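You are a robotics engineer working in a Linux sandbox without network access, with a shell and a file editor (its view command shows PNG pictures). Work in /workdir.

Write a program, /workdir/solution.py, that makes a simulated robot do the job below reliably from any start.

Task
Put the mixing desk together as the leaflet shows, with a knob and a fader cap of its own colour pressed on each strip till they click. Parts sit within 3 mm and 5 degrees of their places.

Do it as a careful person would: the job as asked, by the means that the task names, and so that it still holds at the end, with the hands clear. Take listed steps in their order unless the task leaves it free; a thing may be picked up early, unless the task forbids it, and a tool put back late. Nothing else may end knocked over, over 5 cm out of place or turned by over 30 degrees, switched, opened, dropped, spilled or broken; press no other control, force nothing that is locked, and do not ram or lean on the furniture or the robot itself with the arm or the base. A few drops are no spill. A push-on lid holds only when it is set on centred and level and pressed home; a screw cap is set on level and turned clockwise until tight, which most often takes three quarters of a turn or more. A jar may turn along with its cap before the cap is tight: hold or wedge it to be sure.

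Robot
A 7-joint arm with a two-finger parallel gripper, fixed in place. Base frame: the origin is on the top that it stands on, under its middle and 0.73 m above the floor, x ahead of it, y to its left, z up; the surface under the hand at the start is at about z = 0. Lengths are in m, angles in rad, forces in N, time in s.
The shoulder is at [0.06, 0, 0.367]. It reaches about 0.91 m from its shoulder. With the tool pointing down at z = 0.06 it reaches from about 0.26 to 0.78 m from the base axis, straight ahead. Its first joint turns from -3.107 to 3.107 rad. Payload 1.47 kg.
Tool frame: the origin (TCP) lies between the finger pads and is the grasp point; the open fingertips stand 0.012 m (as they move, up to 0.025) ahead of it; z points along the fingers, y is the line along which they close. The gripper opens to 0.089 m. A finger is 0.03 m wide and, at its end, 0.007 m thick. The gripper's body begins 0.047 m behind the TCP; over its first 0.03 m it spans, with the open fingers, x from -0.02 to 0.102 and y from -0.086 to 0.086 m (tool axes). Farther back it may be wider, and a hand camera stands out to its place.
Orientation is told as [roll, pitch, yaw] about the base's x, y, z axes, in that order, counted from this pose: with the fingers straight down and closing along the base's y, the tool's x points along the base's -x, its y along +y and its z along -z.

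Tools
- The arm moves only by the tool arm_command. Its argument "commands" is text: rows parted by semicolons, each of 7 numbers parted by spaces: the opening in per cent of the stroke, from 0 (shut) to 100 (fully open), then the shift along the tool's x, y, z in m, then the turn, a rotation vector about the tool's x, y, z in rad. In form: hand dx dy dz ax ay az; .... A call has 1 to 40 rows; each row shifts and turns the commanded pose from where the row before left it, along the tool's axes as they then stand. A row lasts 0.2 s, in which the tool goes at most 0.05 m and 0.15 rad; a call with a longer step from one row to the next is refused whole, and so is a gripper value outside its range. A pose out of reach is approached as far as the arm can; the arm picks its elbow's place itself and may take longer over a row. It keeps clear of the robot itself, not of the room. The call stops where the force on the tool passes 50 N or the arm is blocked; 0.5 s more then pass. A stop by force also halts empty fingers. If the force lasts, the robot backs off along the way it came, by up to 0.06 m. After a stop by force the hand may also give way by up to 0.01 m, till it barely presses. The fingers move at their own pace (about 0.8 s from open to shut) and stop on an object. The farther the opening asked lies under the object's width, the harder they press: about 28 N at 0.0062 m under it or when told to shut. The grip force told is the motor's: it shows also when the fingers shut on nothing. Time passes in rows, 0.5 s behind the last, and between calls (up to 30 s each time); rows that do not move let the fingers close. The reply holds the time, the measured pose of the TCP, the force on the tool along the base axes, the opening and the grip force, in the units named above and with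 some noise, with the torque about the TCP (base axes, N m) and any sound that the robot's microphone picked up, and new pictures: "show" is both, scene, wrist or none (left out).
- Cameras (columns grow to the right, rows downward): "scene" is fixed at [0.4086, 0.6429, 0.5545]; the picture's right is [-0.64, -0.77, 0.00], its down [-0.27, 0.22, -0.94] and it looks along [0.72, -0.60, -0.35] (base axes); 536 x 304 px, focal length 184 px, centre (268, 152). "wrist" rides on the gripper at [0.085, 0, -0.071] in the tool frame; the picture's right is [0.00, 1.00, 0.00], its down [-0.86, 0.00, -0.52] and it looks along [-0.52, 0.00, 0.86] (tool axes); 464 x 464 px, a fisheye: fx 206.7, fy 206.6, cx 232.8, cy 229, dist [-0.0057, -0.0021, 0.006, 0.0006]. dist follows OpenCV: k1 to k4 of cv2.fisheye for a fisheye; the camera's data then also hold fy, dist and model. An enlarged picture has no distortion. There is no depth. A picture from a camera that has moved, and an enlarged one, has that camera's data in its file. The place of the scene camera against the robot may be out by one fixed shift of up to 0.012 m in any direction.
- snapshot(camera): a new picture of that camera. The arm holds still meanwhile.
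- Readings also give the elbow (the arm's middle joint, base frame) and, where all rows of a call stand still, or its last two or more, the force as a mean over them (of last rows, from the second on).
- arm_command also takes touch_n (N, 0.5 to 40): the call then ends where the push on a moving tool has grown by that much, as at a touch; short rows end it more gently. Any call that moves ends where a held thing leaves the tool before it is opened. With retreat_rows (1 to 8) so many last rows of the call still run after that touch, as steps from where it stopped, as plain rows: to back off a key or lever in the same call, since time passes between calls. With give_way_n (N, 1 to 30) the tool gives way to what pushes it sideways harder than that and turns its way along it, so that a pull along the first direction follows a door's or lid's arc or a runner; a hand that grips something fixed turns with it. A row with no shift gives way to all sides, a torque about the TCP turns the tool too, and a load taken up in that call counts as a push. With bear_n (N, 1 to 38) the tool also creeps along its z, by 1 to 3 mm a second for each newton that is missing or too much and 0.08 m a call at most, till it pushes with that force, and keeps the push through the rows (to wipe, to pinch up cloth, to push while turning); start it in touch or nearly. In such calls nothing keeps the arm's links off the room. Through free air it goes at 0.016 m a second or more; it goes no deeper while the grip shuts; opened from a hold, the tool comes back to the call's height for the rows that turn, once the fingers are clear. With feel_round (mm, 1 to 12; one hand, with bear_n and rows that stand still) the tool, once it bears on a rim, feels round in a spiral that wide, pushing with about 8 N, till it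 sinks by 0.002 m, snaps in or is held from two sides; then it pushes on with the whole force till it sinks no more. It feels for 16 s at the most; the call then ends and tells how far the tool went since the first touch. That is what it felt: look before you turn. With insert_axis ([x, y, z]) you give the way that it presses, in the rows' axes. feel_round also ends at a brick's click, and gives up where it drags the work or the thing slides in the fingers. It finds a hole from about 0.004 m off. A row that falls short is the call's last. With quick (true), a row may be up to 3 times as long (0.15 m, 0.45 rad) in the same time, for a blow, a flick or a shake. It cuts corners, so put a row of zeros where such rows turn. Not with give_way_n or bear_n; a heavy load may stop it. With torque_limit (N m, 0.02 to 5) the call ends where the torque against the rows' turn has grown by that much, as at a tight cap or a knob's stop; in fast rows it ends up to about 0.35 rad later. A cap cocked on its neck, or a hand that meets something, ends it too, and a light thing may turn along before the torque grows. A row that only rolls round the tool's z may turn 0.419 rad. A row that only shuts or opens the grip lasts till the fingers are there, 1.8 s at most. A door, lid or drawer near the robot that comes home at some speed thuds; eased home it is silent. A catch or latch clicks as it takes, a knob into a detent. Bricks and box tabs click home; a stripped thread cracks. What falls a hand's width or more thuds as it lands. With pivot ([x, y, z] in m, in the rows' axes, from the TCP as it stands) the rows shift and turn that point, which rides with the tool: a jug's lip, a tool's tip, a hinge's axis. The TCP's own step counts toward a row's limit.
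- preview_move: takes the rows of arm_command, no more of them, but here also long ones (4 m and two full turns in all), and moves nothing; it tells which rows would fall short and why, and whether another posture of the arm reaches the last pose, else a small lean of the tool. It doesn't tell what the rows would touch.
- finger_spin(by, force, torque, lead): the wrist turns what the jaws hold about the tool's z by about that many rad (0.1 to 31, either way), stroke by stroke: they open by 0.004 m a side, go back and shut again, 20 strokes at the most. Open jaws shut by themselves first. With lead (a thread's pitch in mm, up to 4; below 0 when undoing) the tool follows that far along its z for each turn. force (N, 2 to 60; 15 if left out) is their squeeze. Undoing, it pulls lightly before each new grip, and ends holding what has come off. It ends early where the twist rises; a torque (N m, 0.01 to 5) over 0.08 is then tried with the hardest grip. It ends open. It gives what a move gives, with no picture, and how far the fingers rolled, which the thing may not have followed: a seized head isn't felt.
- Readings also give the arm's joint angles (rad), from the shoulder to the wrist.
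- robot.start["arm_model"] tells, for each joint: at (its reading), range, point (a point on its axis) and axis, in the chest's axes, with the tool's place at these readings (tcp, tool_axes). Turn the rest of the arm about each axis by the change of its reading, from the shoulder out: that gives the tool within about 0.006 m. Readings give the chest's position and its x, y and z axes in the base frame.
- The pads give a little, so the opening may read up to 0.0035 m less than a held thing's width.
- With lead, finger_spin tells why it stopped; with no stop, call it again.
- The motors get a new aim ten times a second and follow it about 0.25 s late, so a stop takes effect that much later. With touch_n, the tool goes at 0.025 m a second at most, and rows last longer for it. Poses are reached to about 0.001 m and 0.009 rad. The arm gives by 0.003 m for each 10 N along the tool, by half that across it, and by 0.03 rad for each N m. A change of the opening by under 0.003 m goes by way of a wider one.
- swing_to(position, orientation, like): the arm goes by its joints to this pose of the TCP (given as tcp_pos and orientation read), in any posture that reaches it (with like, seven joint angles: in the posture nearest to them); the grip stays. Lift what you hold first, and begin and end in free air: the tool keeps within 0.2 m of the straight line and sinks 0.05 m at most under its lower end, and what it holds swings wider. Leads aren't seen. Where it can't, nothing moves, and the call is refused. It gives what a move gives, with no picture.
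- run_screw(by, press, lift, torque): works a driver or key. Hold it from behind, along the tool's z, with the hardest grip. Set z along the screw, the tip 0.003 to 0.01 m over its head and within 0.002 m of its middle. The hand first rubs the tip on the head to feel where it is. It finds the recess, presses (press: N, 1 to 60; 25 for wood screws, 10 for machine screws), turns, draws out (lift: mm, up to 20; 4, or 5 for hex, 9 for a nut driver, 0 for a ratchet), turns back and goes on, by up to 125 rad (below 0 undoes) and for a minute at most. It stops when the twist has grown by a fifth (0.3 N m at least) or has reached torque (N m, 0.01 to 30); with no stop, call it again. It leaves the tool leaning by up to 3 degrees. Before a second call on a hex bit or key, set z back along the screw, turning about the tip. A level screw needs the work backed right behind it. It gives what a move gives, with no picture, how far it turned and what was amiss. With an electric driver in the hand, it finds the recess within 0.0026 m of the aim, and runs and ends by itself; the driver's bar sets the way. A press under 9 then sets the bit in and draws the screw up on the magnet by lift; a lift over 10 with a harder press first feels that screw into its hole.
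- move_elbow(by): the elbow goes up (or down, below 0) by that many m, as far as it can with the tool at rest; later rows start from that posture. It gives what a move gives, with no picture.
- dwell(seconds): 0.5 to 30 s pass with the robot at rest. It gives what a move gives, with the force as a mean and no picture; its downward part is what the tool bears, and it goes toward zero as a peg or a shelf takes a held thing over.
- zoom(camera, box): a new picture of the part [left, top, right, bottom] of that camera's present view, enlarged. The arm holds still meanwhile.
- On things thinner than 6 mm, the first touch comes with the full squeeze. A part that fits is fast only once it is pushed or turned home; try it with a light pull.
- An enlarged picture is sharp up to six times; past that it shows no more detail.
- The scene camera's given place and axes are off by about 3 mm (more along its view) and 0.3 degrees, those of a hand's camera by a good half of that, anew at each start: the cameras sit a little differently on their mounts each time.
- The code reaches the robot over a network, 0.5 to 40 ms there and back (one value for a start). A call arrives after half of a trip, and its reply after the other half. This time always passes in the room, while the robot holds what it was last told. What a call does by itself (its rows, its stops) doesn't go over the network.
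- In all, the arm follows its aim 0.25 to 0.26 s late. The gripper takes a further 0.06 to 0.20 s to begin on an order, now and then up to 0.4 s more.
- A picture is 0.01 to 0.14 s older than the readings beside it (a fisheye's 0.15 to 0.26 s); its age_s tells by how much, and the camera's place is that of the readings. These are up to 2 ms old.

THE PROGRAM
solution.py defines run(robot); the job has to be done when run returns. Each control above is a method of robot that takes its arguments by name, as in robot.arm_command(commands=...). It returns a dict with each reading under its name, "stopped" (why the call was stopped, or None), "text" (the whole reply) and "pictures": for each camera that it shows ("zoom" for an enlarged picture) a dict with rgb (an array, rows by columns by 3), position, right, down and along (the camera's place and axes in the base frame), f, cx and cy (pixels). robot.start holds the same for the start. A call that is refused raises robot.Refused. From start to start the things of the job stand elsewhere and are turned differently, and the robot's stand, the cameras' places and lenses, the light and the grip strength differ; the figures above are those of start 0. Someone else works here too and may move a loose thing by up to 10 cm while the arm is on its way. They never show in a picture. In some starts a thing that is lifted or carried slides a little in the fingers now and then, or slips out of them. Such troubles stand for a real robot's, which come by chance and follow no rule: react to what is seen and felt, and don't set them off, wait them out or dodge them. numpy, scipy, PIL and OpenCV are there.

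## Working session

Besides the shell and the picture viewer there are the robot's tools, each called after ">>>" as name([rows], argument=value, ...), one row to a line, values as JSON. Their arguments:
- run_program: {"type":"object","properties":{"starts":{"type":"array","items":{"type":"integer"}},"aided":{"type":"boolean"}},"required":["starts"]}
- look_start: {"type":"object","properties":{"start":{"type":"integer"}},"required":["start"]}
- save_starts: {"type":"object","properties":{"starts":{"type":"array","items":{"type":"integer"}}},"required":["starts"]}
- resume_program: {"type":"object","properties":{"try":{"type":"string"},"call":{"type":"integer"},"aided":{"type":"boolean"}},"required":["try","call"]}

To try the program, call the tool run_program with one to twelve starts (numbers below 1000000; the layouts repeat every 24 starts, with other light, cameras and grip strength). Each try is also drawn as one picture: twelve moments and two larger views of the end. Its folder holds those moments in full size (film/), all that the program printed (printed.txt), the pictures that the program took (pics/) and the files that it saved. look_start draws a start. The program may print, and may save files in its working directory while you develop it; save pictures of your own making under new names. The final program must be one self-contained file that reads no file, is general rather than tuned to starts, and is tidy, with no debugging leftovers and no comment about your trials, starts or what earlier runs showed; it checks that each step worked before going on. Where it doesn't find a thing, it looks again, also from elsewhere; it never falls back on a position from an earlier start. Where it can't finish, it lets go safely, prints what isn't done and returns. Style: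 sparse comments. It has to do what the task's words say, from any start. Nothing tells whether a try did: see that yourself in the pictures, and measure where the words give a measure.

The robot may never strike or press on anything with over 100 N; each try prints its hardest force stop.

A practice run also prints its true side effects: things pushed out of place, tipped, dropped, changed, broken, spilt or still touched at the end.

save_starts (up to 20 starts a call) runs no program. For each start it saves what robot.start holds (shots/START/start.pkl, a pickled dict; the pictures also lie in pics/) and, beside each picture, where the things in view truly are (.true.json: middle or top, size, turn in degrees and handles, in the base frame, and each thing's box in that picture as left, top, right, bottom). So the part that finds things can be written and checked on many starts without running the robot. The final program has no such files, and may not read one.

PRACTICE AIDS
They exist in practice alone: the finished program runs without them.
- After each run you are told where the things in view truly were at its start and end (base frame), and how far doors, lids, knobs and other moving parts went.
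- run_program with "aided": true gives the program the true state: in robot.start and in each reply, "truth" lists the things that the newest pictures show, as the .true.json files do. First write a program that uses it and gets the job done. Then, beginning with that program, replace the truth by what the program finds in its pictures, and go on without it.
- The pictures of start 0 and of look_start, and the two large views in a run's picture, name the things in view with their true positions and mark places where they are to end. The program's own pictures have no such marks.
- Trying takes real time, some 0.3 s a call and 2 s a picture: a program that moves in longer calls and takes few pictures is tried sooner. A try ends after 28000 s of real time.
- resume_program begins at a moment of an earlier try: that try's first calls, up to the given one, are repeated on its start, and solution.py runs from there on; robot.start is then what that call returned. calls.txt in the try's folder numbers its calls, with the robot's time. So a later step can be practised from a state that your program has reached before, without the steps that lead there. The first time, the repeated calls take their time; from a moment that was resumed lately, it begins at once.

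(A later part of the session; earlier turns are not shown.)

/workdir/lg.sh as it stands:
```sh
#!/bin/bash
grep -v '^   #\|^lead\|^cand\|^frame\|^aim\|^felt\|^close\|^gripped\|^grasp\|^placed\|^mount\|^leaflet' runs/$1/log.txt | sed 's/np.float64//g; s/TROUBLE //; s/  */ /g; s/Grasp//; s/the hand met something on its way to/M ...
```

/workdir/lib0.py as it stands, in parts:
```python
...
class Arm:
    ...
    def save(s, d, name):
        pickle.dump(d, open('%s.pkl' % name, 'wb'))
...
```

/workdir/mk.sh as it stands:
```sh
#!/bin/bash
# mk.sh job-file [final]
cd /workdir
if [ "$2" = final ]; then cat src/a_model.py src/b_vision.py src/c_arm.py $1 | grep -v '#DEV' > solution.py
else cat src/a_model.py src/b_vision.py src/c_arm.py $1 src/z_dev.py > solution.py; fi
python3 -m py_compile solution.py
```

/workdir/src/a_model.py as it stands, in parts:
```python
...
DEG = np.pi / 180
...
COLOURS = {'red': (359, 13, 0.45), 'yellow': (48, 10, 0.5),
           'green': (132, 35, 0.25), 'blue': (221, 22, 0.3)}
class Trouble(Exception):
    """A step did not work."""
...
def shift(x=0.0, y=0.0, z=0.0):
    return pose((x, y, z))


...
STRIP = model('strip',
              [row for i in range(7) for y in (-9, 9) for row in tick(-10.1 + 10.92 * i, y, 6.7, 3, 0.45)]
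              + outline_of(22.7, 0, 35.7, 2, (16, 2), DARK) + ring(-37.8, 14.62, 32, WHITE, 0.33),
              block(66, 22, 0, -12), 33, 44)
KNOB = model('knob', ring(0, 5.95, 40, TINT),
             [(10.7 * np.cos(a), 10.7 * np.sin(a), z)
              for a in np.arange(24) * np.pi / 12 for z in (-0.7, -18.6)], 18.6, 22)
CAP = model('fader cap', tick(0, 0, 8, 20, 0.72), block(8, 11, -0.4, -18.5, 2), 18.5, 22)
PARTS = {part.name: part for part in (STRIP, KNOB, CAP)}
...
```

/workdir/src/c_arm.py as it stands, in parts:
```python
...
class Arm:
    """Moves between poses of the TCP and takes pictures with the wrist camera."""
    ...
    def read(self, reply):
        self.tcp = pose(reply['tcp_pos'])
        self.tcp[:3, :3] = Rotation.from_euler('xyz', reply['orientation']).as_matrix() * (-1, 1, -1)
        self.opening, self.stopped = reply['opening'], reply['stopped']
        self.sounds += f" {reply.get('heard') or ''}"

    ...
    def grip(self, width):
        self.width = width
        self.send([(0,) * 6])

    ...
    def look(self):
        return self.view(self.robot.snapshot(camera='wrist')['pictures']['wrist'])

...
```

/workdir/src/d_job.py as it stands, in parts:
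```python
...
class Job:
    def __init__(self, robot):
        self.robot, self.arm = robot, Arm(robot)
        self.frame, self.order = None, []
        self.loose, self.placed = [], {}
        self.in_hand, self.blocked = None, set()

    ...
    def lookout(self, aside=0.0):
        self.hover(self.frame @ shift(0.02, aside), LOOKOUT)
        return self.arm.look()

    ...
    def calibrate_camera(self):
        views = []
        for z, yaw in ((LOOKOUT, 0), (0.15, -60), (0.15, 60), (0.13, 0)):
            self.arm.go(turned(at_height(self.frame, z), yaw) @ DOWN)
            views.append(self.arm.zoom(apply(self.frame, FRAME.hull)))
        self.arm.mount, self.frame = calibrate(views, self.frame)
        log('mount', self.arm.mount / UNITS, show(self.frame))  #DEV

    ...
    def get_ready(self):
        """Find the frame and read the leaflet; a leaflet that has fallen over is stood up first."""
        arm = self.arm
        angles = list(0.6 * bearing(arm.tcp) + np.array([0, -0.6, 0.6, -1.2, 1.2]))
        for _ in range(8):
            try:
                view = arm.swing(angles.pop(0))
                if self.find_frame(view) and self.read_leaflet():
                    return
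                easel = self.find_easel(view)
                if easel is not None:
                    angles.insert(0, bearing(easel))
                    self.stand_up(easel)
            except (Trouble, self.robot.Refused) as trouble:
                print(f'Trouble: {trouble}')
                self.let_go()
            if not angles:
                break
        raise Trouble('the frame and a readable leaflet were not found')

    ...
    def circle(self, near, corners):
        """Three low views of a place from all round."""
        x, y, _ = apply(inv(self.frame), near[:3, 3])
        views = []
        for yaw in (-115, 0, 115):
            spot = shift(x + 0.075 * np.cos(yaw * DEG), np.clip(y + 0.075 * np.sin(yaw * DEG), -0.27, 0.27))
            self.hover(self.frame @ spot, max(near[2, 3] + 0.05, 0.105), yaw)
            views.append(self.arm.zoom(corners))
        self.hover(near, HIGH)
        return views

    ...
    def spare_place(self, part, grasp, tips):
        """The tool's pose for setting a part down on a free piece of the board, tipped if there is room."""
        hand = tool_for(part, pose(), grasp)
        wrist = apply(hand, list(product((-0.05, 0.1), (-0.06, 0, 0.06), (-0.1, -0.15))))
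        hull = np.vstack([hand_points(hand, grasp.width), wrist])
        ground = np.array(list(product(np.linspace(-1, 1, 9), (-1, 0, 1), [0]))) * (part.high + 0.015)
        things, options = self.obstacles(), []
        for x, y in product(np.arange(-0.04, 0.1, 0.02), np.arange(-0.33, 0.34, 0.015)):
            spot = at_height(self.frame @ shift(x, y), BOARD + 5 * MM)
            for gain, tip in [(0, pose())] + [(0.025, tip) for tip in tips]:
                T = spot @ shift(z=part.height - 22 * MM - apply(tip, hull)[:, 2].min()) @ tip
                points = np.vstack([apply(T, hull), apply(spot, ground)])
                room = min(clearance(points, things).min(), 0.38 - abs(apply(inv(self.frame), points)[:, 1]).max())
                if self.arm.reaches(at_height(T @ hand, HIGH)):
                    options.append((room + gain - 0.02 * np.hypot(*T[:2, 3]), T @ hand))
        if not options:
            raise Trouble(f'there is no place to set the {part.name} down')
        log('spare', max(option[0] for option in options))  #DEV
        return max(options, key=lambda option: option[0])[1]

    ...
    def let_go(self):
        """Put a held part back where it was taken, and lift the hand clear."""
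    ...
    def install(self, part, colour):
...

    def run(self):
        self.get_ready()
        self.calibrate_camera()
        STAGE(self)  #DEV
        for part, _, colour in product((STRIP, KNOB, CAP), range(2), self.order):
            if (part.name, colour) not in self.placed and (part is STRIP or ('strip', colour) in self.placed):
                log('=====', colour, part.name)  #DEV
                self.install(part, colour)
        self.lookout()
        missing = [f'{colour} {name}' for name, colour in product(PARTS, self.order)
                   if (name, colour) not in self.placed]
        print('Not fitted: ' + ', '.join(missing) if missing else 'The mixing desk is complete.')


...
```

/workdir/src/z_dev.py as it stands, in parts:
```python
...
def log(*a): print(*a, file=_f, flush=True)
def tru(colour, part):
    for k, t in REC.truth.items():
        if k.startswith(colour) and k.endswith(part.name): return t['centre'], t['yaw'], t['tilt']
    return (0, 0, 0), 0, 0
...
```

>>> run_program(starts=[13,1,20], aided=true)

```text
start 13: the program ran to its end; ended at 1314 s after 899 calls; force stops 0; side effects: none; picture: runs/030_start13/film.png
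truly, at the start (base frame, m): blue channel strip middle [0.505, -0.46, 0.032], turned 90.0 degrees; green channel strip middle [0.505, -0.375, 0.032], turned 90.0 degrees; yellow channel strip middle [0.505, 0.045, 0.032], turned 90.0 degrees; red channel strip middle [0.505, 0.13, 0.032], turned 90.0 degrees; yellow gain knob middle [0.662, -0.375, 0.02], turned 90.0 degrees; red gain knob middle [0.662, -0.435, 0.02], turned 90.0 degrees; blue gain knob middle [0.662, -0.255, 0.02], turned 90.0 degrees; green gain knob middle [0.662, -0.315, 0.02], turned 90.0 degrees; yellow fader cap middle [0.662, 0.105, 0.02], turned 90.0 degrees; red fader cap middle [0.662, 0.045, 0.02], turned 90.0 degrees; blue fader cap middle [0.662, -0.015, 0.02], turned 90.0 degrees; green fader cap middle [0.662, -0.075, 0.02], turned 90.0 degrees; small mixing desk frame middle [0.53, -0.165, 0.028], turned 90.0 degrees; mixing desk leaflet middle [0.233, -0.252, 0.133], turned 89.0 degrees; mixer kit board middle [0.55, -0.165, 0.006], turned 90.0 degrees
truly, at the end (base frame, m): blue channel strip middle [0.53, -0.132, 0.044], turned 90.0 degrees; green channel strip middle [0.53, -0.066, 0.044], turned 90.0 degrees; yellow channel strip middle [0.531, -0.264, 0.044], turned 90.0 degrees; red channel strip middle [0.531, -0.198, 0.044], turned 90.0 degrees; yellow gain knob middle [0.493, -0.264, 0.065], turned 90.0 degrees; red gain knob middle [0.493, -0.198, 0.065], turned 90.0 degrees; blue gain knob middle [0.492, -0.132, 0.065], turned 13.0 degrees; green gain knob middle [0.492, -0.066, 0.065], turned 90.0 degrees; yellow fader cap middle [0.565, -0.264, 0.065], turned 89.0 degrees; red fader cap middle [0.565, -0.198, 0.065], turned 90.0 degrees; blue fader cap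 middle [0.564, -0.132, 0.065], turned 90.0 degrees; green fader cap middle [0.564, -0.066, 0.065], turned 91.0 degrees; small mixing desk frame middle [0.53, -0.165, 0.028], turned 90.0 degrees; mixer kit board middle [0.55, -0.165, 0.006], turned 90.0 degrees; mixing desk leaflet middle [0.233, -0.252, 0.133], turned 89.0 degrees
truly, parts that move: cable reeler crank turns from 0 (shut) to 360 (open) degrees: 0 at the start, 0 to 0 on the way, 0 at the end
DROP yellow strip 0.9 [ -1. -63.  62.] 92.0 0
Trouble: staged drop
Trouble: the yellow strip had fallen
DROP blue strip 0.41 [ -14. -171.   58.] 89.0 46
Trouble: staged drop
Trouble: the fallen blue strip did not come away
Trouble: the fallen blue strip did not come away
Trouble: the hand met something on its way to the fallen blue strip
Trouble: the fallen blue strip did not come away
Trouble: the fallen blue strip did not come away
Trouble: the hand met something on its way to the green strip
Trouble: the green strip was hemmed in
Trouble: the blue strip had fallen
Trouble: the blue strip is no longer where it was
Trouble: the hand met something on its way to the blue strip
DROP blue knob 0.66 [20. 42. 65.] -89.0 180
Trouble: staged drop
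Trouble: the blue knob had fallen
Trouble: the blue knob had fallen
Trouble: the blue knob had fallen
DROP blue fader cap 0.85 [52. 52. 65.] 86.0 0
Trouble: staged drop
Trouble: the blue fader cap had fallen
The mixing desk is complete.

start 1: the program ran to its end; ended at 902 s after 649 calls; force stops 0; side effects: none; picture: runs/030_start1/film.png
truly, at the start (base frame, m): blue channel strip middle [0.505, -0.46, 0.032], turned 90.0 degrees; green channel strip middle [0.505, -0.375, 0.032], turned 90.0 degrees; yellow channel strip middle [0.505, 0.045, 0.032], turned 90.0 degrees; red channel strip middle [0.505, 0.13, 0.032], turned 90.0 degrees; yellow gain knob middle [0.662, -0.375, 0.02], turned 90.0 degrees; red gain knob middle [0.662, -0.435, 0.02], turned 90.0 degrees; blue gain knob middle [0.662, -0.255, 0.02], turned 90.0 degrees; green gain knob middle [0.662, -0.315, 0.02], turned 90.0 degrees; yellow fader cap middle [0.662, 0.105, 0.02], turned 90.0 degrees; red fader cap middle [0.662, 0.045, 0.02], turned 90.0 degrees; blue fader cap middle [0.662, -0.015, 0.02], turned 90.0 degrees; green fader cap middle [0.662, -0.075, 0.02], turned 90.0 degrees; small mixing desk frame middle [0.53, -0.165, 0.028], turned 90.0 degrees; mixer kit board middle [0.55, -0.165, 0.006], turned 90.0 degrees
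truly, at the end (base frame, m): blue channel strip middle [0.53, -0.131, 0.044], turned 90.0 degrees; green channel strip middle [0.531, -0.066, 0.044], turned 90.0 degrees; yellow channel strip middle [0.531, -0.265, 0.044], turned 90.0 degrees; red channel strip middle [0.531, -0.197, 0.044], turned 90.0 degrees; yellow gain knob middle [0.493, -0.265, 0.065], turned 90.0 degrees; red gain knob middle [0.493, -0.197, 0.065], turned 90.0 degrees; blue gain knob middle [0.492, -0.131, 0.065], turned 92.0 degrees; green gain knob middle [0.493, -0.066, 0.065], turned 90.0 degrees; yellow fader cap middle [0.565, -0.264, 0.065], turned 90.0 degrees; red fader cap middle [0.565, -0.197, 0.065], turned 89.0 degrees; blue fader cap middle [0.564, -0.131, 0.065], turned 89.0 degrees; green fader cap middle [0.565, -0.066, 0.065], turned 89.0 degrees; small mixing desk frame middle [0.53, -0.165, 0.028], turned 90.0 degrees; mixer kit board middle [0.55, -0.165, 0.006], turned 90.0 degrees; mixing desk leaflet middle [0.242, -0.263, 0.133], turned 90.0 degrees
truly, parts that move: cable reeler crank turns from 0 (shut) to 360 (open) degrees: 0 at the start, 0 to 0 on the way, 0 at the end; cable reeler supply drum turns from 0 (shut) to 360 (open) degrees: 0 at the start, 0 to 0 on the way, 0 at the end
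DROP yellow strip 0.32 [-17. 112.  62.] 90.0 0
Trouble: staged drop
Trouble: the yellow strip had fallen
DROP green strip 0.53 [-13. -64.  75.] 90.0 29
Trouble: staged drop
Trouble: the fallen green strip did not come away
Trouble: the green strip had fallen
DROP blue knob 0.93 [-26.  21.  65.] 90.0 0
Trouble: staged drop
Trouble: the blue knob had fallen
DROP blue fader cap 0.75 [107.  90.  22.] 58.0 90
Trouble: staged drop
Trouble: the blue fader cap had fallen
Trouble: the blue fader cap had fallen
The mixing desk is complete.

start 20: the program ran to its end; ended at 752 s after 558 calls; force stops 0; side effects: none; picture: runs/030_start20/film.png
truly, at the start (base frame, m): blue channel strip middle [0.505, -0.46, 0.032], turned 90.0 degrees; green channel strip middle [0.505, -0.375, 0.032], turned 90.0 degrees; yellow channel strip middle [0.505, 0.045, 0.032], turned 90.0 degrees; red channel strip middle [0.505, 0.13, 0.032], turned 90.0 degrees; yellow gain knob middle [0.662, -0.375, 0.02], turned 90.0 degrees; red gain knob middle [0.662, -0.435, 0.02], turned 90.0 degrees; blue gain knob middle [0.662, -0.255, 0.02], turned 90.0 degrees; green gain knob middle [0.662, -0.315, 0.02], turned 90.0 degrees; yellow fader cap middle [0.662, 0.105, 0.02], turned 90.0 degrees; red fader cap middle [0.662, 0.045, 0.02], turned 90.0 degrees; blue fader cap middle [0.662, -0.015, 0.02], turned 90.0 degrees; green fader cap middle [0.662, -0.075, 0.02], turned 90.0 degrees; small mixing desk frame middle [0.53, -0.165, 0.028], turned 90.0 degrees; mixer kit board middle [0.55, -0.165, 0.006], turned 90.0 degrees; mixing desk leaflet middle [0.263, -0.271, 0.133], turned 92.0 degrees
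truly, at the end (base frame, m): blue channel strip middle [0.53, -0.132, 0.044], turned 90.0 degrees; green channel strip middle [0.531, -0.066, 0.044], turned 90.0 degrees; yellow channel strip middle [0.529, -0.263, 0.044], turned 90.0 degrees; red channel strip middle [0.531, -0.197, 0.044], turned 90.0 degrees; yellow gain knob middle [0.491, -0.263, 0.065], turned 90.0 degrees; red gain knob middle [0.493, -0.197, 0.065], turned 91.0 degrees; blue gain knob middle [0.492, -0.132, 0.065], turned 90.0 degrees; green gain knob middle [0.493, -0.066, 0.065], turned 89.0 degrees; yellow fader cap middle [0.563, -0.263, 0.065], turned 90.0 degrees; red fader cap middle [0.565, -0.197, 0.065], turned 90.0 degrees; blue fader cap middle [0.564, -0.132, 0.065], turned 90.0 degrees; green fader cap middle [0.565, -0.066, 0.065], turned 90.0 degrees; small mixing desk frame middle [0.53, -0.165, 0.028], turned 90.0 degrees; mixer kit board middle [0.55, -0.165, 0.006], turned 90.0 degrees; mixing desk leaflet middle [0.263, -0.271, 0.133], turned 92.0 degrees
DROP yellow strip 0.58 [-8. 32. 53.] 90.0 8
Trouble: staged drop
Trouble: the yellow strip had fallen
DROP blue strip 0.98 [ 0. 35. 51.] 90.0 27
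Trouble: staged drop
Trouble: the blue strip had fallen
Trouble: the blue strip is no longer where it was
DROP green knob 0.67 [21. 16. 65.] 90.0 0
Trouble: staged drop
Trouble: the green knob had fallen
DROP green fader cap 0.76 [56. 96. 65.] 91.0 0
Trouble: staged drop
Trouble: the green fader cap had fallen
The mixing desk is complete.
```

```bash
cd /workdir && ./lg.sh 030_start13; grep -n -A12 '===== yellow knob' runs/030_start13/log.txt | cut -c1-150; ls runs/030_start13/pics | wc -l; ls
```

```text
 yellow strip
staged drop ([0.529, -0.229, 0.062], 92.0, 0)
lump 1.0 [ 529.01 -228.61 67.47] [132.89 48.91 38. ] ([0.529, -0.229, 0.062], 92.0, 0)
spare -0.008
rescue [ 529.01 -228.61 73.47 0. 0. 2.54] [0 0 1] (0, 0, 0, 0.068, 0.015) 0 [489.98 43.63 45.88 180. 0.19 0. ]
the yellow strip had fallen ([0.491, 0.043, 0.032], 90.0, 0)
 red strip
 blue strip
staged drop ([0.516, -0.337, 0.058], 89.0, 46)
lump 0.89 [ 517.17 -343.53 64.33] [132.09 37.65 32. ] ([0.516, -0.337, 0.058], 89.0, 46)
spare 0.020
rescue [ 517.13 -347.38 68.93 40. -0.21 -0.58] [0 0 1] (0, 0, 0, 0.057, 0.015) 0 [489.67 73.76 48.28 180. 0.19 0. ]
the fallen blue strip did not come away ([0.517, -0.347, 0.041], 89.0, 60)
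lump 0.71 [ 523.71 -353.15 54.94] [137.94 23.23 22. ] ([0.516, -0.348, 0.039], 90.0, 64)
spare 0.020
rescue [ 519.15 -342.45 58.94 0. 0. -2.42] [-0. -1. 0.] (0, 0, 0, 0.068, 0.003) 1 [489.86 88.76 45.88 180. 0.2 0. ]
the fallen blue strip did not come away ([0.517, -0.348, 0.039], 90.0, 61)
lump 0.71 [ 524.18 -351.32 53.96] [137.92 23.04 22. ] ([0.517, -0.347, 0.04], 90.0, 60)
spare 0.020
rescue [ 519.05 -354.99 58.55 40. -0.72 -1.98] [0 0 1] (0, 0, 0, 0.068, 0.015) 0 [489.85 89.32 45.88 180. 0.14 0. ]
MET the fallen blue strip ([0.517, -0.347, 0.04], 90.0, 60)
lump 0.75 [ 522.62 -352.04 52.27] [139.98 26.21 24. ] ([0.517, -0.347, 0.04], 90.0, 60)
spare 0.020
rescue [ 517.97 -341.37 56.27 0. 0. -1.91] [-0. -1. 0.] (0, 0, 0, 0.068, 0.003) 1 [ 610.9 -479.96 70.54 130. 0.11 0.05]
the fallen blue strip did not come away ([0.517, -0.349, 0.04], 89.0, 59)
lump 0.84 [ 518.49 -353.71 51.1 ] [134.01 30. 26. ] ([0.514, -0.349, 0.04], 90.0, 56)
spare 0.021
rescue [ 523.85 -343.39 55.1 0. 0. -2. ] [-0. -1. 0.] (0, 0, 0, 0.068, 0.003) 1 [ 610.56 -479.82 70.54 130. 0.08 0.04]
the fallen blue strip did not come away ([0.515, -0.351, 0.04], 89.0, 56)
 green strip
free [0.03 0.02 0. ] [ 538.62 -396.35 69.39 179.99 -0.98 -0.16]
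MET the green strip ([0.523, -0.394, 0.032], 91.0, 0)
free [ 0.02 -0.03 0. ] [ 557.1 -394.14 69.17 127.99 -126.54 -0.03]
the green strip was hemmed in ([0.543, -0.428, 0.032], 91.0, 0)
 blue strip
lump 0.33 [ 515.79 -366.44 53.4 ] [124.1 12.61 10. ] ([0.517, -0.359, 0.033], 131.0, 90)
spare 0.041
rescue [ 520.56 -355.84 57.4 0. 0. 1.25] [ 0. -1. 0.] (0, 0, 0, 0.068, 0.015) 1 [ 490.52 -444.23 70.54 130. 0.08 0.04]
the blue strip had fallen ([0.487, -0.451, 0.032], 90.0, 0)
the blue strip is no longer where it was ([0.465, -0.501, 0.032], 90.0, 0)
free [0. 0.04 0. ] [ 498.29 -499.14 72.36 119. 119.58 -15.75]
MET the blue strip ([0.464, -0.462, 0.032], 91.0, 0)
 yellow knob
 red knob
 blue knob
staged drop ([0.55, -0.124, 0.065], -89.0, 180)
lump 0.23 [ 550.48 -120.91 70.18] [6. 4. 4.] ([0.55, -0.124, 0.065], -89.0, 180)
spare 0.020
rescue [ 550.48 -120.91 80.18 0. 0. 0.05] [0 0 1] (-90, 15, 0, 0.046, 0.015) 0 [ 490.11 61.4 39.04 119.33 -119.23 15.71]
the blue knob had fallen ([0.489, 0.057, 0.02], -89.0, 180)
lump 1.0 [488.42 57.04 20.26] [10. 8.78 12. ] ([0.489, 0.057, 0.02], -89.0, 180)
spare 0.044
rescue [488.42 57.04 28.9 0. 0. 0. ] [ 0. 0. -1.] (0, -20, 5, 0.04, (0.013)) 2 [490.02 137.61 39.52 -97.44 -97.59 -45.44]
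the blue knob had fallen ([0.493, 0.15, 0.022], 0.0, 90)
lump 1.0 [492.54 148.74 22.89] [ 6.66 6.27 10. ] ([0.493, 0.15, 0.022], 0.0, 90)
spare 0.044
rescue [492.54 148.74 32.4 0. 0. 90. ] [1. 0. 0.] (0, -20, 5, 0.04, (0.017)) 2 [489.86 141.24 39.52 -97.42 -97.6 -45.43]
the blue knob had fallen ([0.491, 0.154, 0.02], 13.0, 0)
 green knob
 yellow fader cap
 red fader cap
 blue fader cap
staged drop ([0.582, -0.114, 0.065], 86.0, 0)
lump 0.45 [ 581. -109.02 65.14] [4. 4. 6.] ([0.582, -0.114, 0.065], 86.0, 0)
spare 0.020
rescue [ 581. -109.02 75.14 0. 0. 0.09] [0 0 1] (75, 0, 0, 0.046, 0.015) 0 [489.99 59.12 35.85 142.71 109.69 0. ]
the blue fader cap had fallen ([0.489, 0.056, 0.02], 75.0, 0)
 green fader cap
827:===== yellow knob
828-   #491 arm_command [ 529.5 -132.6  179. ] [   0.11   -0.23 -179.91] F [0.4, 0.1, -0.1] T [-0.03, -0.04, 0.01] op 0.0885 J [-0.22  0.28 -0.06  2.1
829-   #492 arm_command [662.2 107.  177.5] [   0.11   -0.23 -179.91] F [0.9, -0.3, -0.6] T [0.03, 0.0, -0.02] op 0.0885 J [ 0.14  0.64  0.05  1.58 -0
830-   #493 zoom {'camera': 'wrist', 'box': [191, 144, 278, 232]}
831-cand knob [661.62 105.34] [664.47 104.62  29.61  -0.    -0.     0.14] 0.25 ([0.662, -0.375, 0.02], 90.0, 0)
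832-cand fader cap [661.58 105.34] [661.56 105.31  29.59   0.     0.02   0.12] 1.0 ([0.662, 0.105, 0.02], 90.0, 0)
833-   #494 arm_command [ 664.5 -368.1  180.9] [  -0.11    0.17 -179.91] F [-0.4, 0.2, -0.1] T [0.0, -0.01, -0.03] op 0.0885 J [-0.53  1.07 -0.04  0.8
834-   #495 zoom {'camera': 'wrist', 'box': [191, 150, 271, 230]}
835-cand knob [ 661.98 -375.39] [ 662.15 -375.62   29.63   -0.      0.03    0.14] 0.89 ([0.662, -0.375, 0.02], 90.0, 0)
836-grasp (np.float64(-2.0), Grasp(yaw=0, lean=0, along=0, width=np.float64(0.0414), depth=0.0135), np.float64(0.005700183034212169))
837-   #496 arm_command [ 661. -375.  180.] [  -0.11    0.17 -179.79] F [-0.4, 0.6, 0.2] T [0.05, -0.01, 0.01] op 0.0417 J [-0.54  1.07 -0.04  0.82  0
838-   #497 arm_command [ 663.1 -375.4   87.4] [   0.11   -0.29 -179.79] F [-0.1, -0.6, -0.2] T [-0.07, -0.01, -0.02] op 0.0417 J [-0.54  1.23 -0.04  
839-   #498 zoom {'camera': 'wrist', 'box': [194, 190, 272, 267]}
602
__pycache__
ba.py
col.py
dev.py
e1.py
e2.py
e3.py
e4.py
e5.py
e6.py
e7.py
e8.py
f1.py
f2.py
f3.py
f4.py
f5.py
f6.py
g1.py
g2.py
g3.py
g4.py
lg.sh
lib0.py
lst.py
lst2.py
mk.sh
mont.py
mv.py
off.py
pics
runs
shots
solution.py
src
src_bak_024
src_bak_026
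st.py
start0
t1.py
t2.py
t3.py
t4.py
t5.py
v
```

View /workdir/runs/030_start13/film.png

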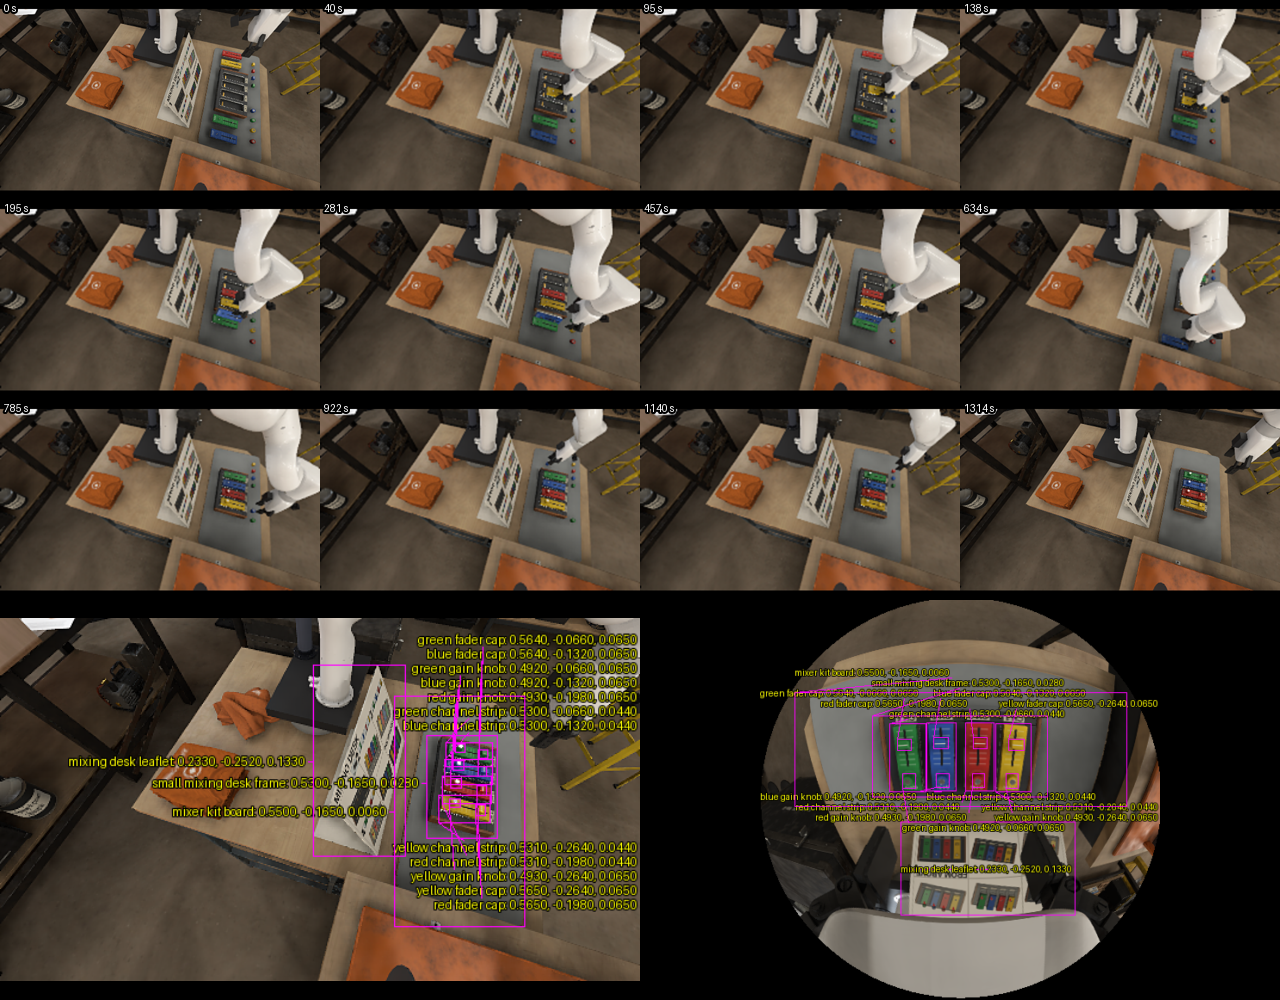

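```bash
cd /workdir && python3 - <<'E'
import pickle,numpy as np
from PIL import Image
ims=[pickle.load(open(f'runs/030_start13/r{n:03d}.pkl','rb'))['pictures']['zoom']['rgb'] for n in (495,498)]
Image.fromarray(np.hstack(ims)).save('pics/knobs_close.png')
E
grep -h "truly, at the end" -r runs/*/*.txt 2>/dev/null | head -2
```

```text
(no output)
```

View /workdir/pics/knobs_close.png

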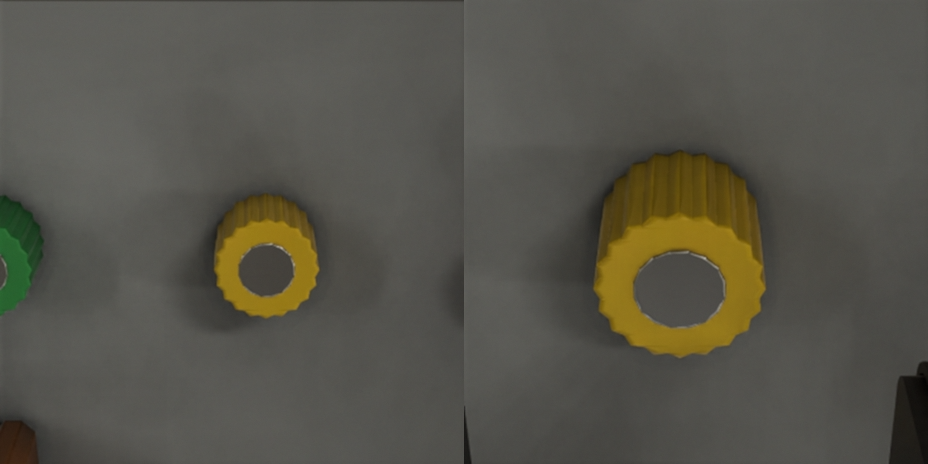

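```bash
cd /workdir && python3 - <<'E'
import glob,numpy as np
from PIL import Image
fs=sorted(glob.glob('runs/029_start2/film/*'))
ims=[Image.open(f).convert('RGB') for f in fs]
print(ims[0].size)
w,h=ims[0].size
M=Image.new('RGB',(w*2,h*2))
for i,k in enumerate((0,9,10,11)): M.paste(ims[k],((i%2)*w,(i//2)*h))
M.save('pics/leaf_move.png')
E
sed -n '436,462p' runs/029_start2/calls.txt | cut -c1-100; head -5 runs/029_start2/calls.txt | cut -c1-200
```

```text
(640, 400)
436 603.3 s arm_command
437 603.3 s snapshot
438 605.4 s arm_command
439 605.4 s zoom
440 611.6 s arm_command
441 611.6 s zoom
442 615.8 s arm_command
443 615.8 s zoom
444 620.0 s arm_command
445 620.0 s zoom
446 621.2 s arm_command
447 625.3 s arm_command
448 637.2 s arm_command
449 642.5 s arm_command
450 644.4 s arm_command
451 645.6 s arm_command
452 647.9 s arm_command
453 649.2 s arm_command
454 650.7 s arm_command
455 654.5 s arm_command
456 655.6 s arm_command
457 658.9 s arm_command
458 660.0 s arm_command
459 661.6 s arm_command
460 661.6 s snapshot
461 663.0 s arm_command
462 664.7 s arm_command
1 1.0 s arm_command
2 4.9 s swing_to
3 4.9 s snapshot
4 7.0 s arm_command
5 7.0 s snapshot
```

View /workdir/pics/leaf_move.png

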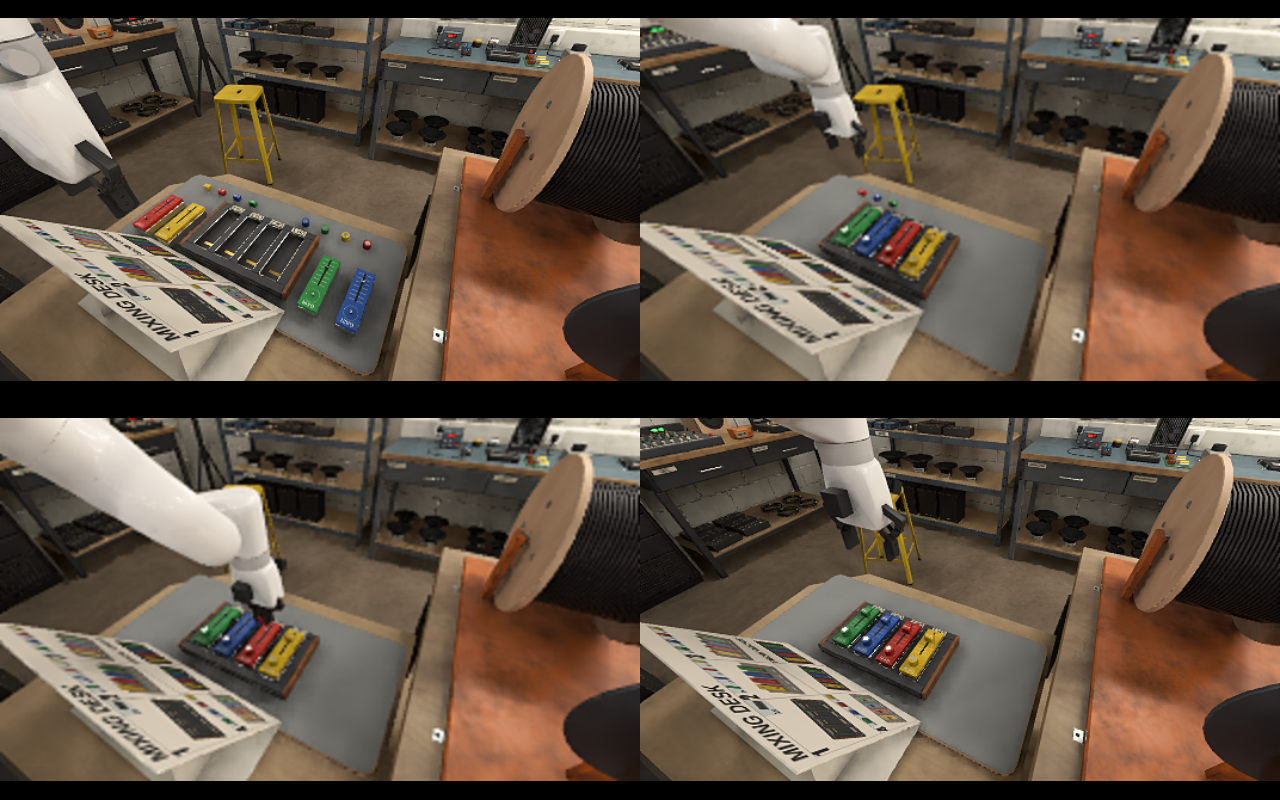

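```bash
cd /workdir && cp -r src src_bak_030 && python3 - <<'E'
p='src/d_job.py'
s=open(p).read()
s=s.replace("""            spot = shift(x + 0.075 * np.cos(yaw * DEG), np.clip(y + 0.075 * np.sin(yaw * DEG), -0.27, 0.27))
""","""            spot = shift(max(x + 0.075 * np.cos(yaw * DEG), -0.035),
                         np.clip(y + 0.075 * np.sin(yaw * DEG), -0.27, 0.27))
""")
s=s.replace("np.arange(-0.04, 0.1, 0.02), np.arange(-0.33","np.arange(-0.015, 0.1, 0.02), np.arange(-0.33")
old=s[s.index("    def run(self):"):]
new='''    def assemble(self):
        self.get_ready()
        self.calibrate_camera()
        STAGE(self)  #DEV
        for part, _, colour in product((STRIP, KNOB, CAP), range(2), self.order):
            if (part.name, colour) not in self.placed and (part is STRIP or ('strip', colour) in self.placed):
                log('=====', colour, part.name)  #DEV
                self.install(part, colour)
        self.lookout()


def run(robot):
    job = Job(robot)
    try:
        job.assemble()
    except job.mishaps as trouble:
        print(f'Trouble: {trouble}')
        job.let_go()
    missing = [f'{colour} {name}' for name, colour in product(PARTS, COLOURS) if (name, colour) not in job.placed]
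    print('Not fitted: ' + ', '.join(missing) if missing else 'The mixing desk is complete.')
'''
s=s.replace(old,new)
s=s.replace("except (Trouble, self.robot.Refused) as trouble:","except self.mishaps as trouble:")
s=s.replace("""        self.robot, self.arm = robot, Arm(robot)
""","""        self.arm, self.mishaps = Arm(robot), (Trouble, robot.Refused, np.linalg.LinAlgError)
""")
open(p,'w').write(s)
E
grep -n "self.robot" src/d_job.py
cat > src/x8.py <<'E'

# staged drops onto the own post
LIMIT = 1500
def STAGE(job):
    todo = {('knob', 'red'), ('fader cap', 'blue')}
    pick, press = job.pick, job.press
    def picking(part, colour, T):
        job.now = (part.name, colour)
        return pick(part, colour, T)
    def pressing(part, goal, insist):
        if job.now in todo:
            todo.discard(job.now)
            job.arm.grip(job.arm.opening + 0.008)
            job.arm.look()
            print('DROP', job.now, tru(job.now[1], part))
            raise Trouble('staged drop')
        return press(part, goal, insist)
    job.pick, job.press = picking, pressing
E
cat src/d_job.py src/x8.py > src/tmp.py; ./mk.sh src/tmp.py
```

```text
(no output)
```

>>> run_program(starts=[2], aided=true)

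```text
start 2: the program ran to its end; ended at 1481 s after 1008 calls; force stops 0; side effects: none; picture: runs/031_start2/film.png
truly, at the start (base frame, m): blue channel strip middle [0.505, -0.46, 0.032], turned 90.0 degrees; green channel strip middle [0.505, -0.375, 0.032], turned 90.0 degrees; yellow channel strip middle [0.505, 0.045, 0.032], turned 90.0 degrees; red channel strip middle [0.505, 0.13, 0.032], turned 90.0 degrees; yellow gain knob middle [0.662, -0.375, 0.02], turned 90.0 degrees; red gain knob middle [0.662, -0.435, 0.02], turned 90.0 degrees; blue gain knob middle [0.662, -0.255, 0.02], turned 90.0 degrees; green gain knob middle [0.662, -0.315, 0.02], turned 90.0 degrees; yellow fader cap middle [0.662, 0.105, 0.02], turned 90.0 degrees; red fader cap middle [0.662, 0.045, 0.02], turned 90.0 degrees; blue fader cap middle [0.662, -0.015, 0.02], turned 90.0 degrees; green fader cap middle [0.662, -0.075, 0.02], turned 90.0 degrees; mixing desk leaflet middle [0.325, -0.118, 0.14], turned 88.0 degrees; small mixing desk frame middle [0.53, -0.165, 0.028], turned 90.0 degrees; mixer kit board middle [0.55, -0.165, 0.006], turned 90.0 degrees
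truly, at the end (base frame, m): blue channel strip middle [0.531, -0.136, 0.053], turned 90.0 degrees; green channel strip middle [0.531, -0.065, 0.044], turned 90.0 degrees; yellow channel strip middle [0.53, -0.264, 0.044], turned 90.0 degrees; red channel strip middle [0.553, 0.048, 0.032], turned 90.0 degrees; yellow gain knob middle [0.492, -0.264, 0.065], turned 90.0 degrees; red gain knob middle [0.515, 0.048, 0.053], turned 91.0 degrees; blue gain knob middle [0.493, -0.142, 0.073], turned 91.0 degrees; green gain knob middle [0.493, -0.066, 0.065], turned 90.0 degrees; yellow fader cap middle [0.564, -0.263, 0.065], turned 90.0 degrees; red fader cap middle [0.667, 0.055, 0.02], turned 90.0 degrees; blue fader cap middle [0.517, -0.382, 0.02], turned 79.0 degrees; green fader cap middle [0.565, -0.065, 0.065], turned 90.0 degrees; small mixing desk frame middle [0.53, -0.165, 0.028], turned 90.0 degrees; mixer kit board middle [0.55, -0.165, 0.006], turned 90.0 degrees; mixing desk leaflet middle [0.324, -0.118, 0.14], turned 88.0 degrees
truly, parts that move: cable reeler crank turns from 0 (shut) to 360 (open) degrees: 0 at the start, 0 to 0 on the way, 0 at the end; cable reeler supply drum turns from 0 (shut) to 360 (open) degrees: 0 at the start, 0 to 0 on the way, 0 at the end
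DROP ('knob', 'red') ([0.493, -0.199, 0.066], 90.0, 0)
Trouble: staged drop
Trouble: the red knob had fallen
Trouble: the red knob was not found
Trouble: the red knob was not found
Trouble: the strip is no longer where it was
Trouble: the strip is no longer where it was
Trouble: the strip is no longer where it was
Trouble: the strip is no longer where it was
Trouble: the strip is no longer where it was
Trouble: the strip is no longer where it was
DROP ('fader cap', 'blue') ([0.565, -0.132, 0.066], 93.0, 0)
Trouble: staged drop
Trouble: the blue fader cap had fallen
Trouble: the strip is no longer where it was
Trouble: the strip is no longer where it was
Trouble: the strip is no longer where it was
Trouble: the strip is no longer where it was
Trouble: the strip is no longer where it was
Trouble: the strip is no longer where it was
Trouble: the strip is no longer where it was
Trouble: the strip is no longer where it was
Trouble: the strip is no longer where it was
Trouble: the strip is no longer where it was
Trouble: the strip is no longer where it was
Trouble: the strip is no longer where it was
Trouble: the strip is no longer where it was
Trouble: the strip is no longer where it was
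Trouble: the strip is no longer where it was
Trouble: the strip is no longer where it was
Not fitted: red knob, red fader cap, blue fader cap
```

```bash
cd /workdir && ./lg.sh 031_start2 | head -50; grep -n -A32 'TROUBLE staged drop' runs/031_start2/log.txt | sed 's/J \[.*\]//; s/  */ /g' | cut -c1-170 | head -90
```

```text
 yellow strip
 red strip
 blue strip
 green strip
 yellow knob
 red knob
staged drop ([0.493, -0.199, 0.066], 90.0, 0)
lump 0.14 [ 495.67 -185.46 66.51] [4. 2. 4.] ([0.493, -0.199, 0.066], 90.0, 0)
spare 0.019
rescue [ 495.67 -185.46 76.51 0. 0. 0.16] [0 0 1] (-90, 15, 0, 0.046, 0.015) 0 [ 515.15 62.62 39.04 119.45 -119.12 15.73]
the red knob had fallen ([0.515, 0.048, 0.053], 91.0, 0)
lump 0.0 [ 531.34 -197.99 56.76] ([0.515, 0.048, 0.053], 91.0, 0)
lump 0.0 [ 531.34 -197.99 56.76] ([0.515, 0.048, 0.053], 91.0, 0)
lump 0.0 [ 531.34 -197.99 56.76] ([0.515, 0.048, 0.053], 91.0, 0)
 blue knob
 green knob
 red knob
lump 0.0 [ 531.34 -197.99 56.76] ([0.515, 0.048, 0.053], 91.0, 0)
lump 0.0 [ 531.34 -197.99 56.76] ([0.515, 0.048, 0.053], 91.0, 0)
lump 0.0 [ 531.34 -197.99 56.76] ([0.515, 0.048, 0.053], 91.0, 0)
 yellow fader cap
 red fader cap
the strip is no longer where it was ([0.566, -0.198, 0.102], 90.0, 1)
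the strip is no longer where it was ([0.565, -0.199, 0.1], 90.0, 0)
the strip is no longer where it was ([0.566, -0.197, 0.101], 90.0, 0)
the strip is no longer where it was ([0.566, -0.199, 0.101], 90.0, 0)
the strip is no longer where it was ([0.566, -0.199, 0.102], 90.0, 0)
the strip is no longer where it was ([0.567, -0.199, 0.102], 90.0, 1)
 blue fader cap
staged drop ([0.565, -0.132, 0.066], 93.0, 0)
lump 0.08 [ 530.43 -132.21 56.58] ([0.565, -0.132, 0.066], 93.0, 0)
lump 0.09 [ 567.15 -118.38 65.57] [2. 4. 4.] ([0.565, -0.132, 0.066], 93.0, 0)
spare 0.016
rescue [ 567.15 -118.38 75.57 0. 0. 0.3 ] [0 0 1] (-90, -15, -7, 0.046, 0.015) 0 [ 516.6 -369.81 38.94 -119.6 118.98 15.75]
the blue fader cap had fallen ([0.515, -0.39, 0.02], 79.0, 0)
the strip is no longer where it was ([0.565, -0.131, 0.101], 89.0, 0)
the strip is no longer where it was ([0.567, -0.132, 0.104], 89.0, 0)
the strip is no longer where it was ([0.566, -0.133, 0.102], 90.0, 0)
the strip is no longer where it was ([0.567, -0.132, 0.101], 89.0, 1)
 green fader cap
 red fader cap
the strip is no longer where it was ([0.566, -0.199, 0.103], 90.0, 1)
the strip is no longer where it was ([0.568, -0.2, 0.102], 92.0, 1)
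the strip is no longer where it was ([0.566, -0.199, 0.103], 90.0, 0)
the strip is no longer where it was ([0.566, -0.198, 0.101], 90.0, 1)
the strip is no longer where it was ([0.567, -0.198, 0.101], 89.0, 2)
the strip is no longer where it was ([0.565, -0.199, 0.103], 90.0, 1)
 blue fader cap
the strip is no longer where it was ([0.564, -0.134, 0.101], 90.0, 0)
the strip is no longer where it was ([0.566, -0.131, 0.103], 89.0, 1)
217:TROUBLE staged drop ([0.493, -0.199, 0.066], 90.0, 0)
218- #145 snapshot {'camera': 'wrist'}
219- #146 arm_command [ 492.1 -198.6 180.8] [ 0.29 10.31 -179.68] F [-0.8, 0.6, 0.5] T [0.0, -0.02, 0.03] op 0.0302 
220- #147 arm_command [ 491.5 -199.1 360.1] [ 0.29 10.2 -179.68] F [0.2, 0.1, 0.1] T [0.02, 0.03, -0.03] op 0.0302 
221- #148 swing_to [ 525.6 -162.6 359.8] [ -0.11 0. -179.79] F [-0.9, 0.2, -0.3] T [-0.01, -0.01, 0.01] op 0.0302 } 
222- #149 snapshot {'camera': 'wrist'}
223- #150 arm_command [ 550.4 -163.5 300.1] [ 0.29 0.11 -179.91] F [0.1, -0.6, 0.6] T [0.01, 0.02, 0.0] op 0.0889 
224- #151 snapshot {'camera': 'wrist'}
225- #152 zoom {'camera': 'wrist', 'box': [132, 81, 330, 279]}
226-frame [ 530.79 -164.54 41.99 -0. -0.01 0.16] 1.0
227- #153 arm_command [ 551. -226.1 300.4] [ -0.23 -0.11 -179.91] F [0.2, -0.1, 0.7] T [0.01, -0.01, 0.01] op 0.0889 
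228- #154 snapshot {'camera': 'wrist'}
229- #155 arm_command [ 550.9 -103.4 298.9] [ -0.11 -0.11 -179.79] F [-0.5, 0.4, 0.0] T [-0.03, 0.02, 0.03] op 0.0889 
230- #156 snapshot {'camera': 'wrist'}
231-lead red [132.89 211.85 19. 23.09 16.24]
232-lead yellow [132.82 270.4 19. 24.26 15.6 ]
233-lead green [132.25 90.94 19. 21.43 17.44]
234-lead green [ 131.85 -149.17 19. 24.4 19.07]
235-lead blue [132.97 151.85 19. 24.74 17.67]
236-lead blue [132.67 -91.22 19. 25.76 21.87]
237- #157 arm_command [663.3 47.7 179.7] [ 0.29 0. -179.91] F [0.1, 0.4, -0.1] T [-0.02, 0.01, -0.03] op 0.0889 
238- #158 zoom {'camera': 'wrist', 'box': [194, 150, 271, 228]}
239-cand knob [661.69 45.38] [664.75 44.69 29.58 -0.01 0. 0.16] 0.26 ([0.493, -0.199, 0.066], 90.0, 0)
240-cand fader cap [661.65 45.38] [661.53 45.44 29.54 -0.01 0.03 0.08] 1.0 ([0.662, 0.045, 0.02], 90.0, 0)
241- #159 arm_command [662.1 47.2 299.2] [ 0.29 -0.11 -179.91] F [-1.1, 0.5, -1.0] T [0.0, 0.02, 0.0] op 0.0889 
242- #160 arm_command [ 551.4 -224.4 300.1] [ 0. 0.52 -179.91] F [0.4, 0.2, -0.3] T [0.03, 0.01, 0.03] op 0.0889 
243- #161 snapshot {'camera': 'wrist'}
244- #162 arm_command [ 550.3 -105.3 300.2] [ -0.17 -0.23 -179.62] F [-0.1, -0.2, -0.1] T [-0.02, -0.01, 0.0] op 0.0889 
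245- #163 snapshot {'camera': 'wrist'}
246-lead red [132.74 211.18 19. 23.2 16.1 ]
247-lead yellow [132.72 269.97 19. 24.37 15.5 ]
248-lead green [132.5 90.56 19.49 23.08 17.46]
249-lead green [ 131.22 -150.86 19. 24.42 19.11]
--
789:TROUBLE staged drop ([0.565, -0.132, 0.066], 93.0, 0)
790- #522 snapshot {'camera': 'wrist'}
791- #523 arm_command [ 563.8 -131.9 180.9] [ -0.11 0.17 -180.02] F [0.2, -0.3, 0.2] T [0.03, 0.02, 0.01] op 0.03 
792- #524 arm_command [ 564. -130.9 360.1] [ -0.11 0.29 180.02] F [0.0, 0.0, 0.7] T [-0.05, 0.01, 0.01] op 0.03 
793- #525 swing_to [ 524.8 -162.8 359.7] [ -0.11 0.29 -179.97] F [-0.4, -0.3, -1.3] T [0.02, -0.03, -0.01] op 0.03 } 
794- #526 snapshot {'camera': 'wrist'}
795- #527 arm_command [ 551.6 -163.5 300.1] [ 0.11 -0.4 -179.79] F [-0.2, 0.4, 0.1] T [0.0, 0.0, -0.01] op 0.0887 
796- #528 snapshot {'camera': 'wrist'}
797- #529 zoom {'camera': 'wrist', 'box': [133, 80, 331, 278]}
798-frame [ 530.53 -164.53 41.99 0. -0.01 0.3 ] 1.0
799- #530 arm_command [ 549.8 -224.7 300. ] [ 0. 0.11 -179.79] F [0.8, 0.6, -0.9] T [0.03, -0.01, 0.0] op 0.0887 
800- #531 snapshot {'camera': 'wrist'}
801- #532 arm_command [ 550.2 -104.4 300.5] [ 0.11 0.11 -179.79] F [-0.1, 0.0, -0.1] T [0.0, 0.01, 0.0] op 0.0887 
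802- #533 snapshot {'camera': 'wrist'}
803-lead red [ 24.12 213.91 38.57 133.88 49.74]
804-lead red [135.06 216.09 19. 23.45 16.2 ]
805-lead green [132.97 90.55 19. 21.35 17.65]
806- #534 arm_command [ 551.7 -224.6 299.8] [ 0. 0. -179.74] F [-0.7, 0.4, -0.4] T [0.02, -0.01, -0.01] op 0.0887 
807- #535 snapshot {'camera': 'wrist'}
808- #536 arm_command [ 549.9 -104. 299.2] [ 0. 0. -179.62] F [0.0, -0.1, 0.7] T [-0.01, -0.01, 0.02] op 0.0887 
809- #537 snapshot {'camera': 'wrist'}
810-lead red [ 23.83 214.39 37.57 134.8 49.96]
811-lead red [135.4 216.39 19. 23.36 16.09]
812-lead green [133.15 91.34 19. 21.48 15.72]
813- #538 arm_command [ 498.3 -200.4 107.2] [ 0.29 -0.11 65.2 ] F [0.3, 0.2, 0.0] T [-0.02, 0.01, -0.03] op 0.0887 
814- #539 zoom {'camera': 'wrist', 'box': [131, 193, 331, 393]}
815- #540 arm_command [ 605.7 -130.3 107.3] [ 0.29 0. -179.56] F [-0.2, 0.5, -0.8] T [0.01, -0.02, 0.01] op 0.0887 
816- #541 zoom {'camera': 'wrist', 'box': [161, 223, 309, 371]}
817- #542 arm_command [498.3 -64.6 107. ] [ 0.23 0.06 -64.57] F [-0.7, 0.9, 0.2] T [-0.01, -0.03, 0.03] op 0.0887 
818- #543 zoom {'camera': 'wrist', 'box': [130, 194, 330, 394]}
819- #544 arm_command [497.4 -64.8 181. ] [ 0.29 0. -64.69] F [-0.2, 0.4, 0.3] T [-0.01, 0.02, -0.01] op 0.0887 
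820- #545 arm_command [ 531.2 -132.3 178.8] [ 0. -0.29 -179.91] F [0.3, -0.2, 0.4] T [0.0, 0.01, -0.01] op 0.0887 
821-lump 0.08 [ 530.43 -132.21 56.58] ([0.565, -0.132, 0.066], 93.0, 0)
```

```bash
cd /workdir && python3 - <<'E'
import glob,re,numpy as np
sc={'strip':[], 'knob':[], 'fader cap':[]}
for f in sorted(glob.glob('runs/0[12][0-9]_*/log.txt')):
    if int(f[5:8])<18: continue
    part=None
    for l in open(f):
        if l.startswith('====='): part=l.split(' ',2)[2].strip()
        if l.startswith('placed'):
            m=re.search(r'\] ([0-9.]+) \[',l)
            sc[part].append(float(m.group(1)))
for k,v in sc.items(): print(k,len(v),np.round(np.sort(v)[:12],2))
E
grep -l 'left the\|leaves\|slip' runs/0*/log.txt | head -20; grep -h -o 'op [0-9.]* .*\(left\|slip\).*' runs/0*/log.txt | sed 's/J \[.*\]//' | cut -c1-200 | head -12
```

```text
runs/013_start9/log.txt
runs/017_start9/log.txt
runs/018_start34/log.txt
runs/018_start44/log.txt
runs/026_start32/log.txt
runs/028_start2/log.txt
runs/028_start5/log.txt
runs/029_start9/log.txt
runs/030_start13/log.txt
op 0.0002  stopped in row 3: the held thing left the tool
op 0.0001  stopped in row 1: the held thing left the tool; the commanded pose is now the measured one 
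op 0.0  stopped in row 4: the held thing left the tool; the commanded pose is now the measured one 
op 0.0  stopped in row 4: the held thing left the tool; the commanded pose is now the measured one 
op 0.0001  stopped in row 3: the held thing left the tool; the commanded pose is now the measured one 
op 0.0  stopped in row 8: the held thing left the tool; the commanded pose is now the measured one 
op 0.0001   stopped in row 3: the held thing left the tool; the commanded pose is now the measured one 
op 0.0   stopped in row 3: the held thing left the tool; the commanded pose is now the measured one 
op 0.0   stopped in row 3: the held thing left the tool; the commanded pose is now the measured one 
op 0.0001   stopped in row 3: the held thing left the tool; the commanded pose is now the measured one 
op 0.0   stopped in row 3: the held thing left the tool; the commanded pose is now the measured one 
op 0.0   stopped in row 2: the held thing left the tool; the commanded pose is now the measured one Traceback (most recent call last):
  File "<stdin>", line 10, in <module>
KeyError: None
```

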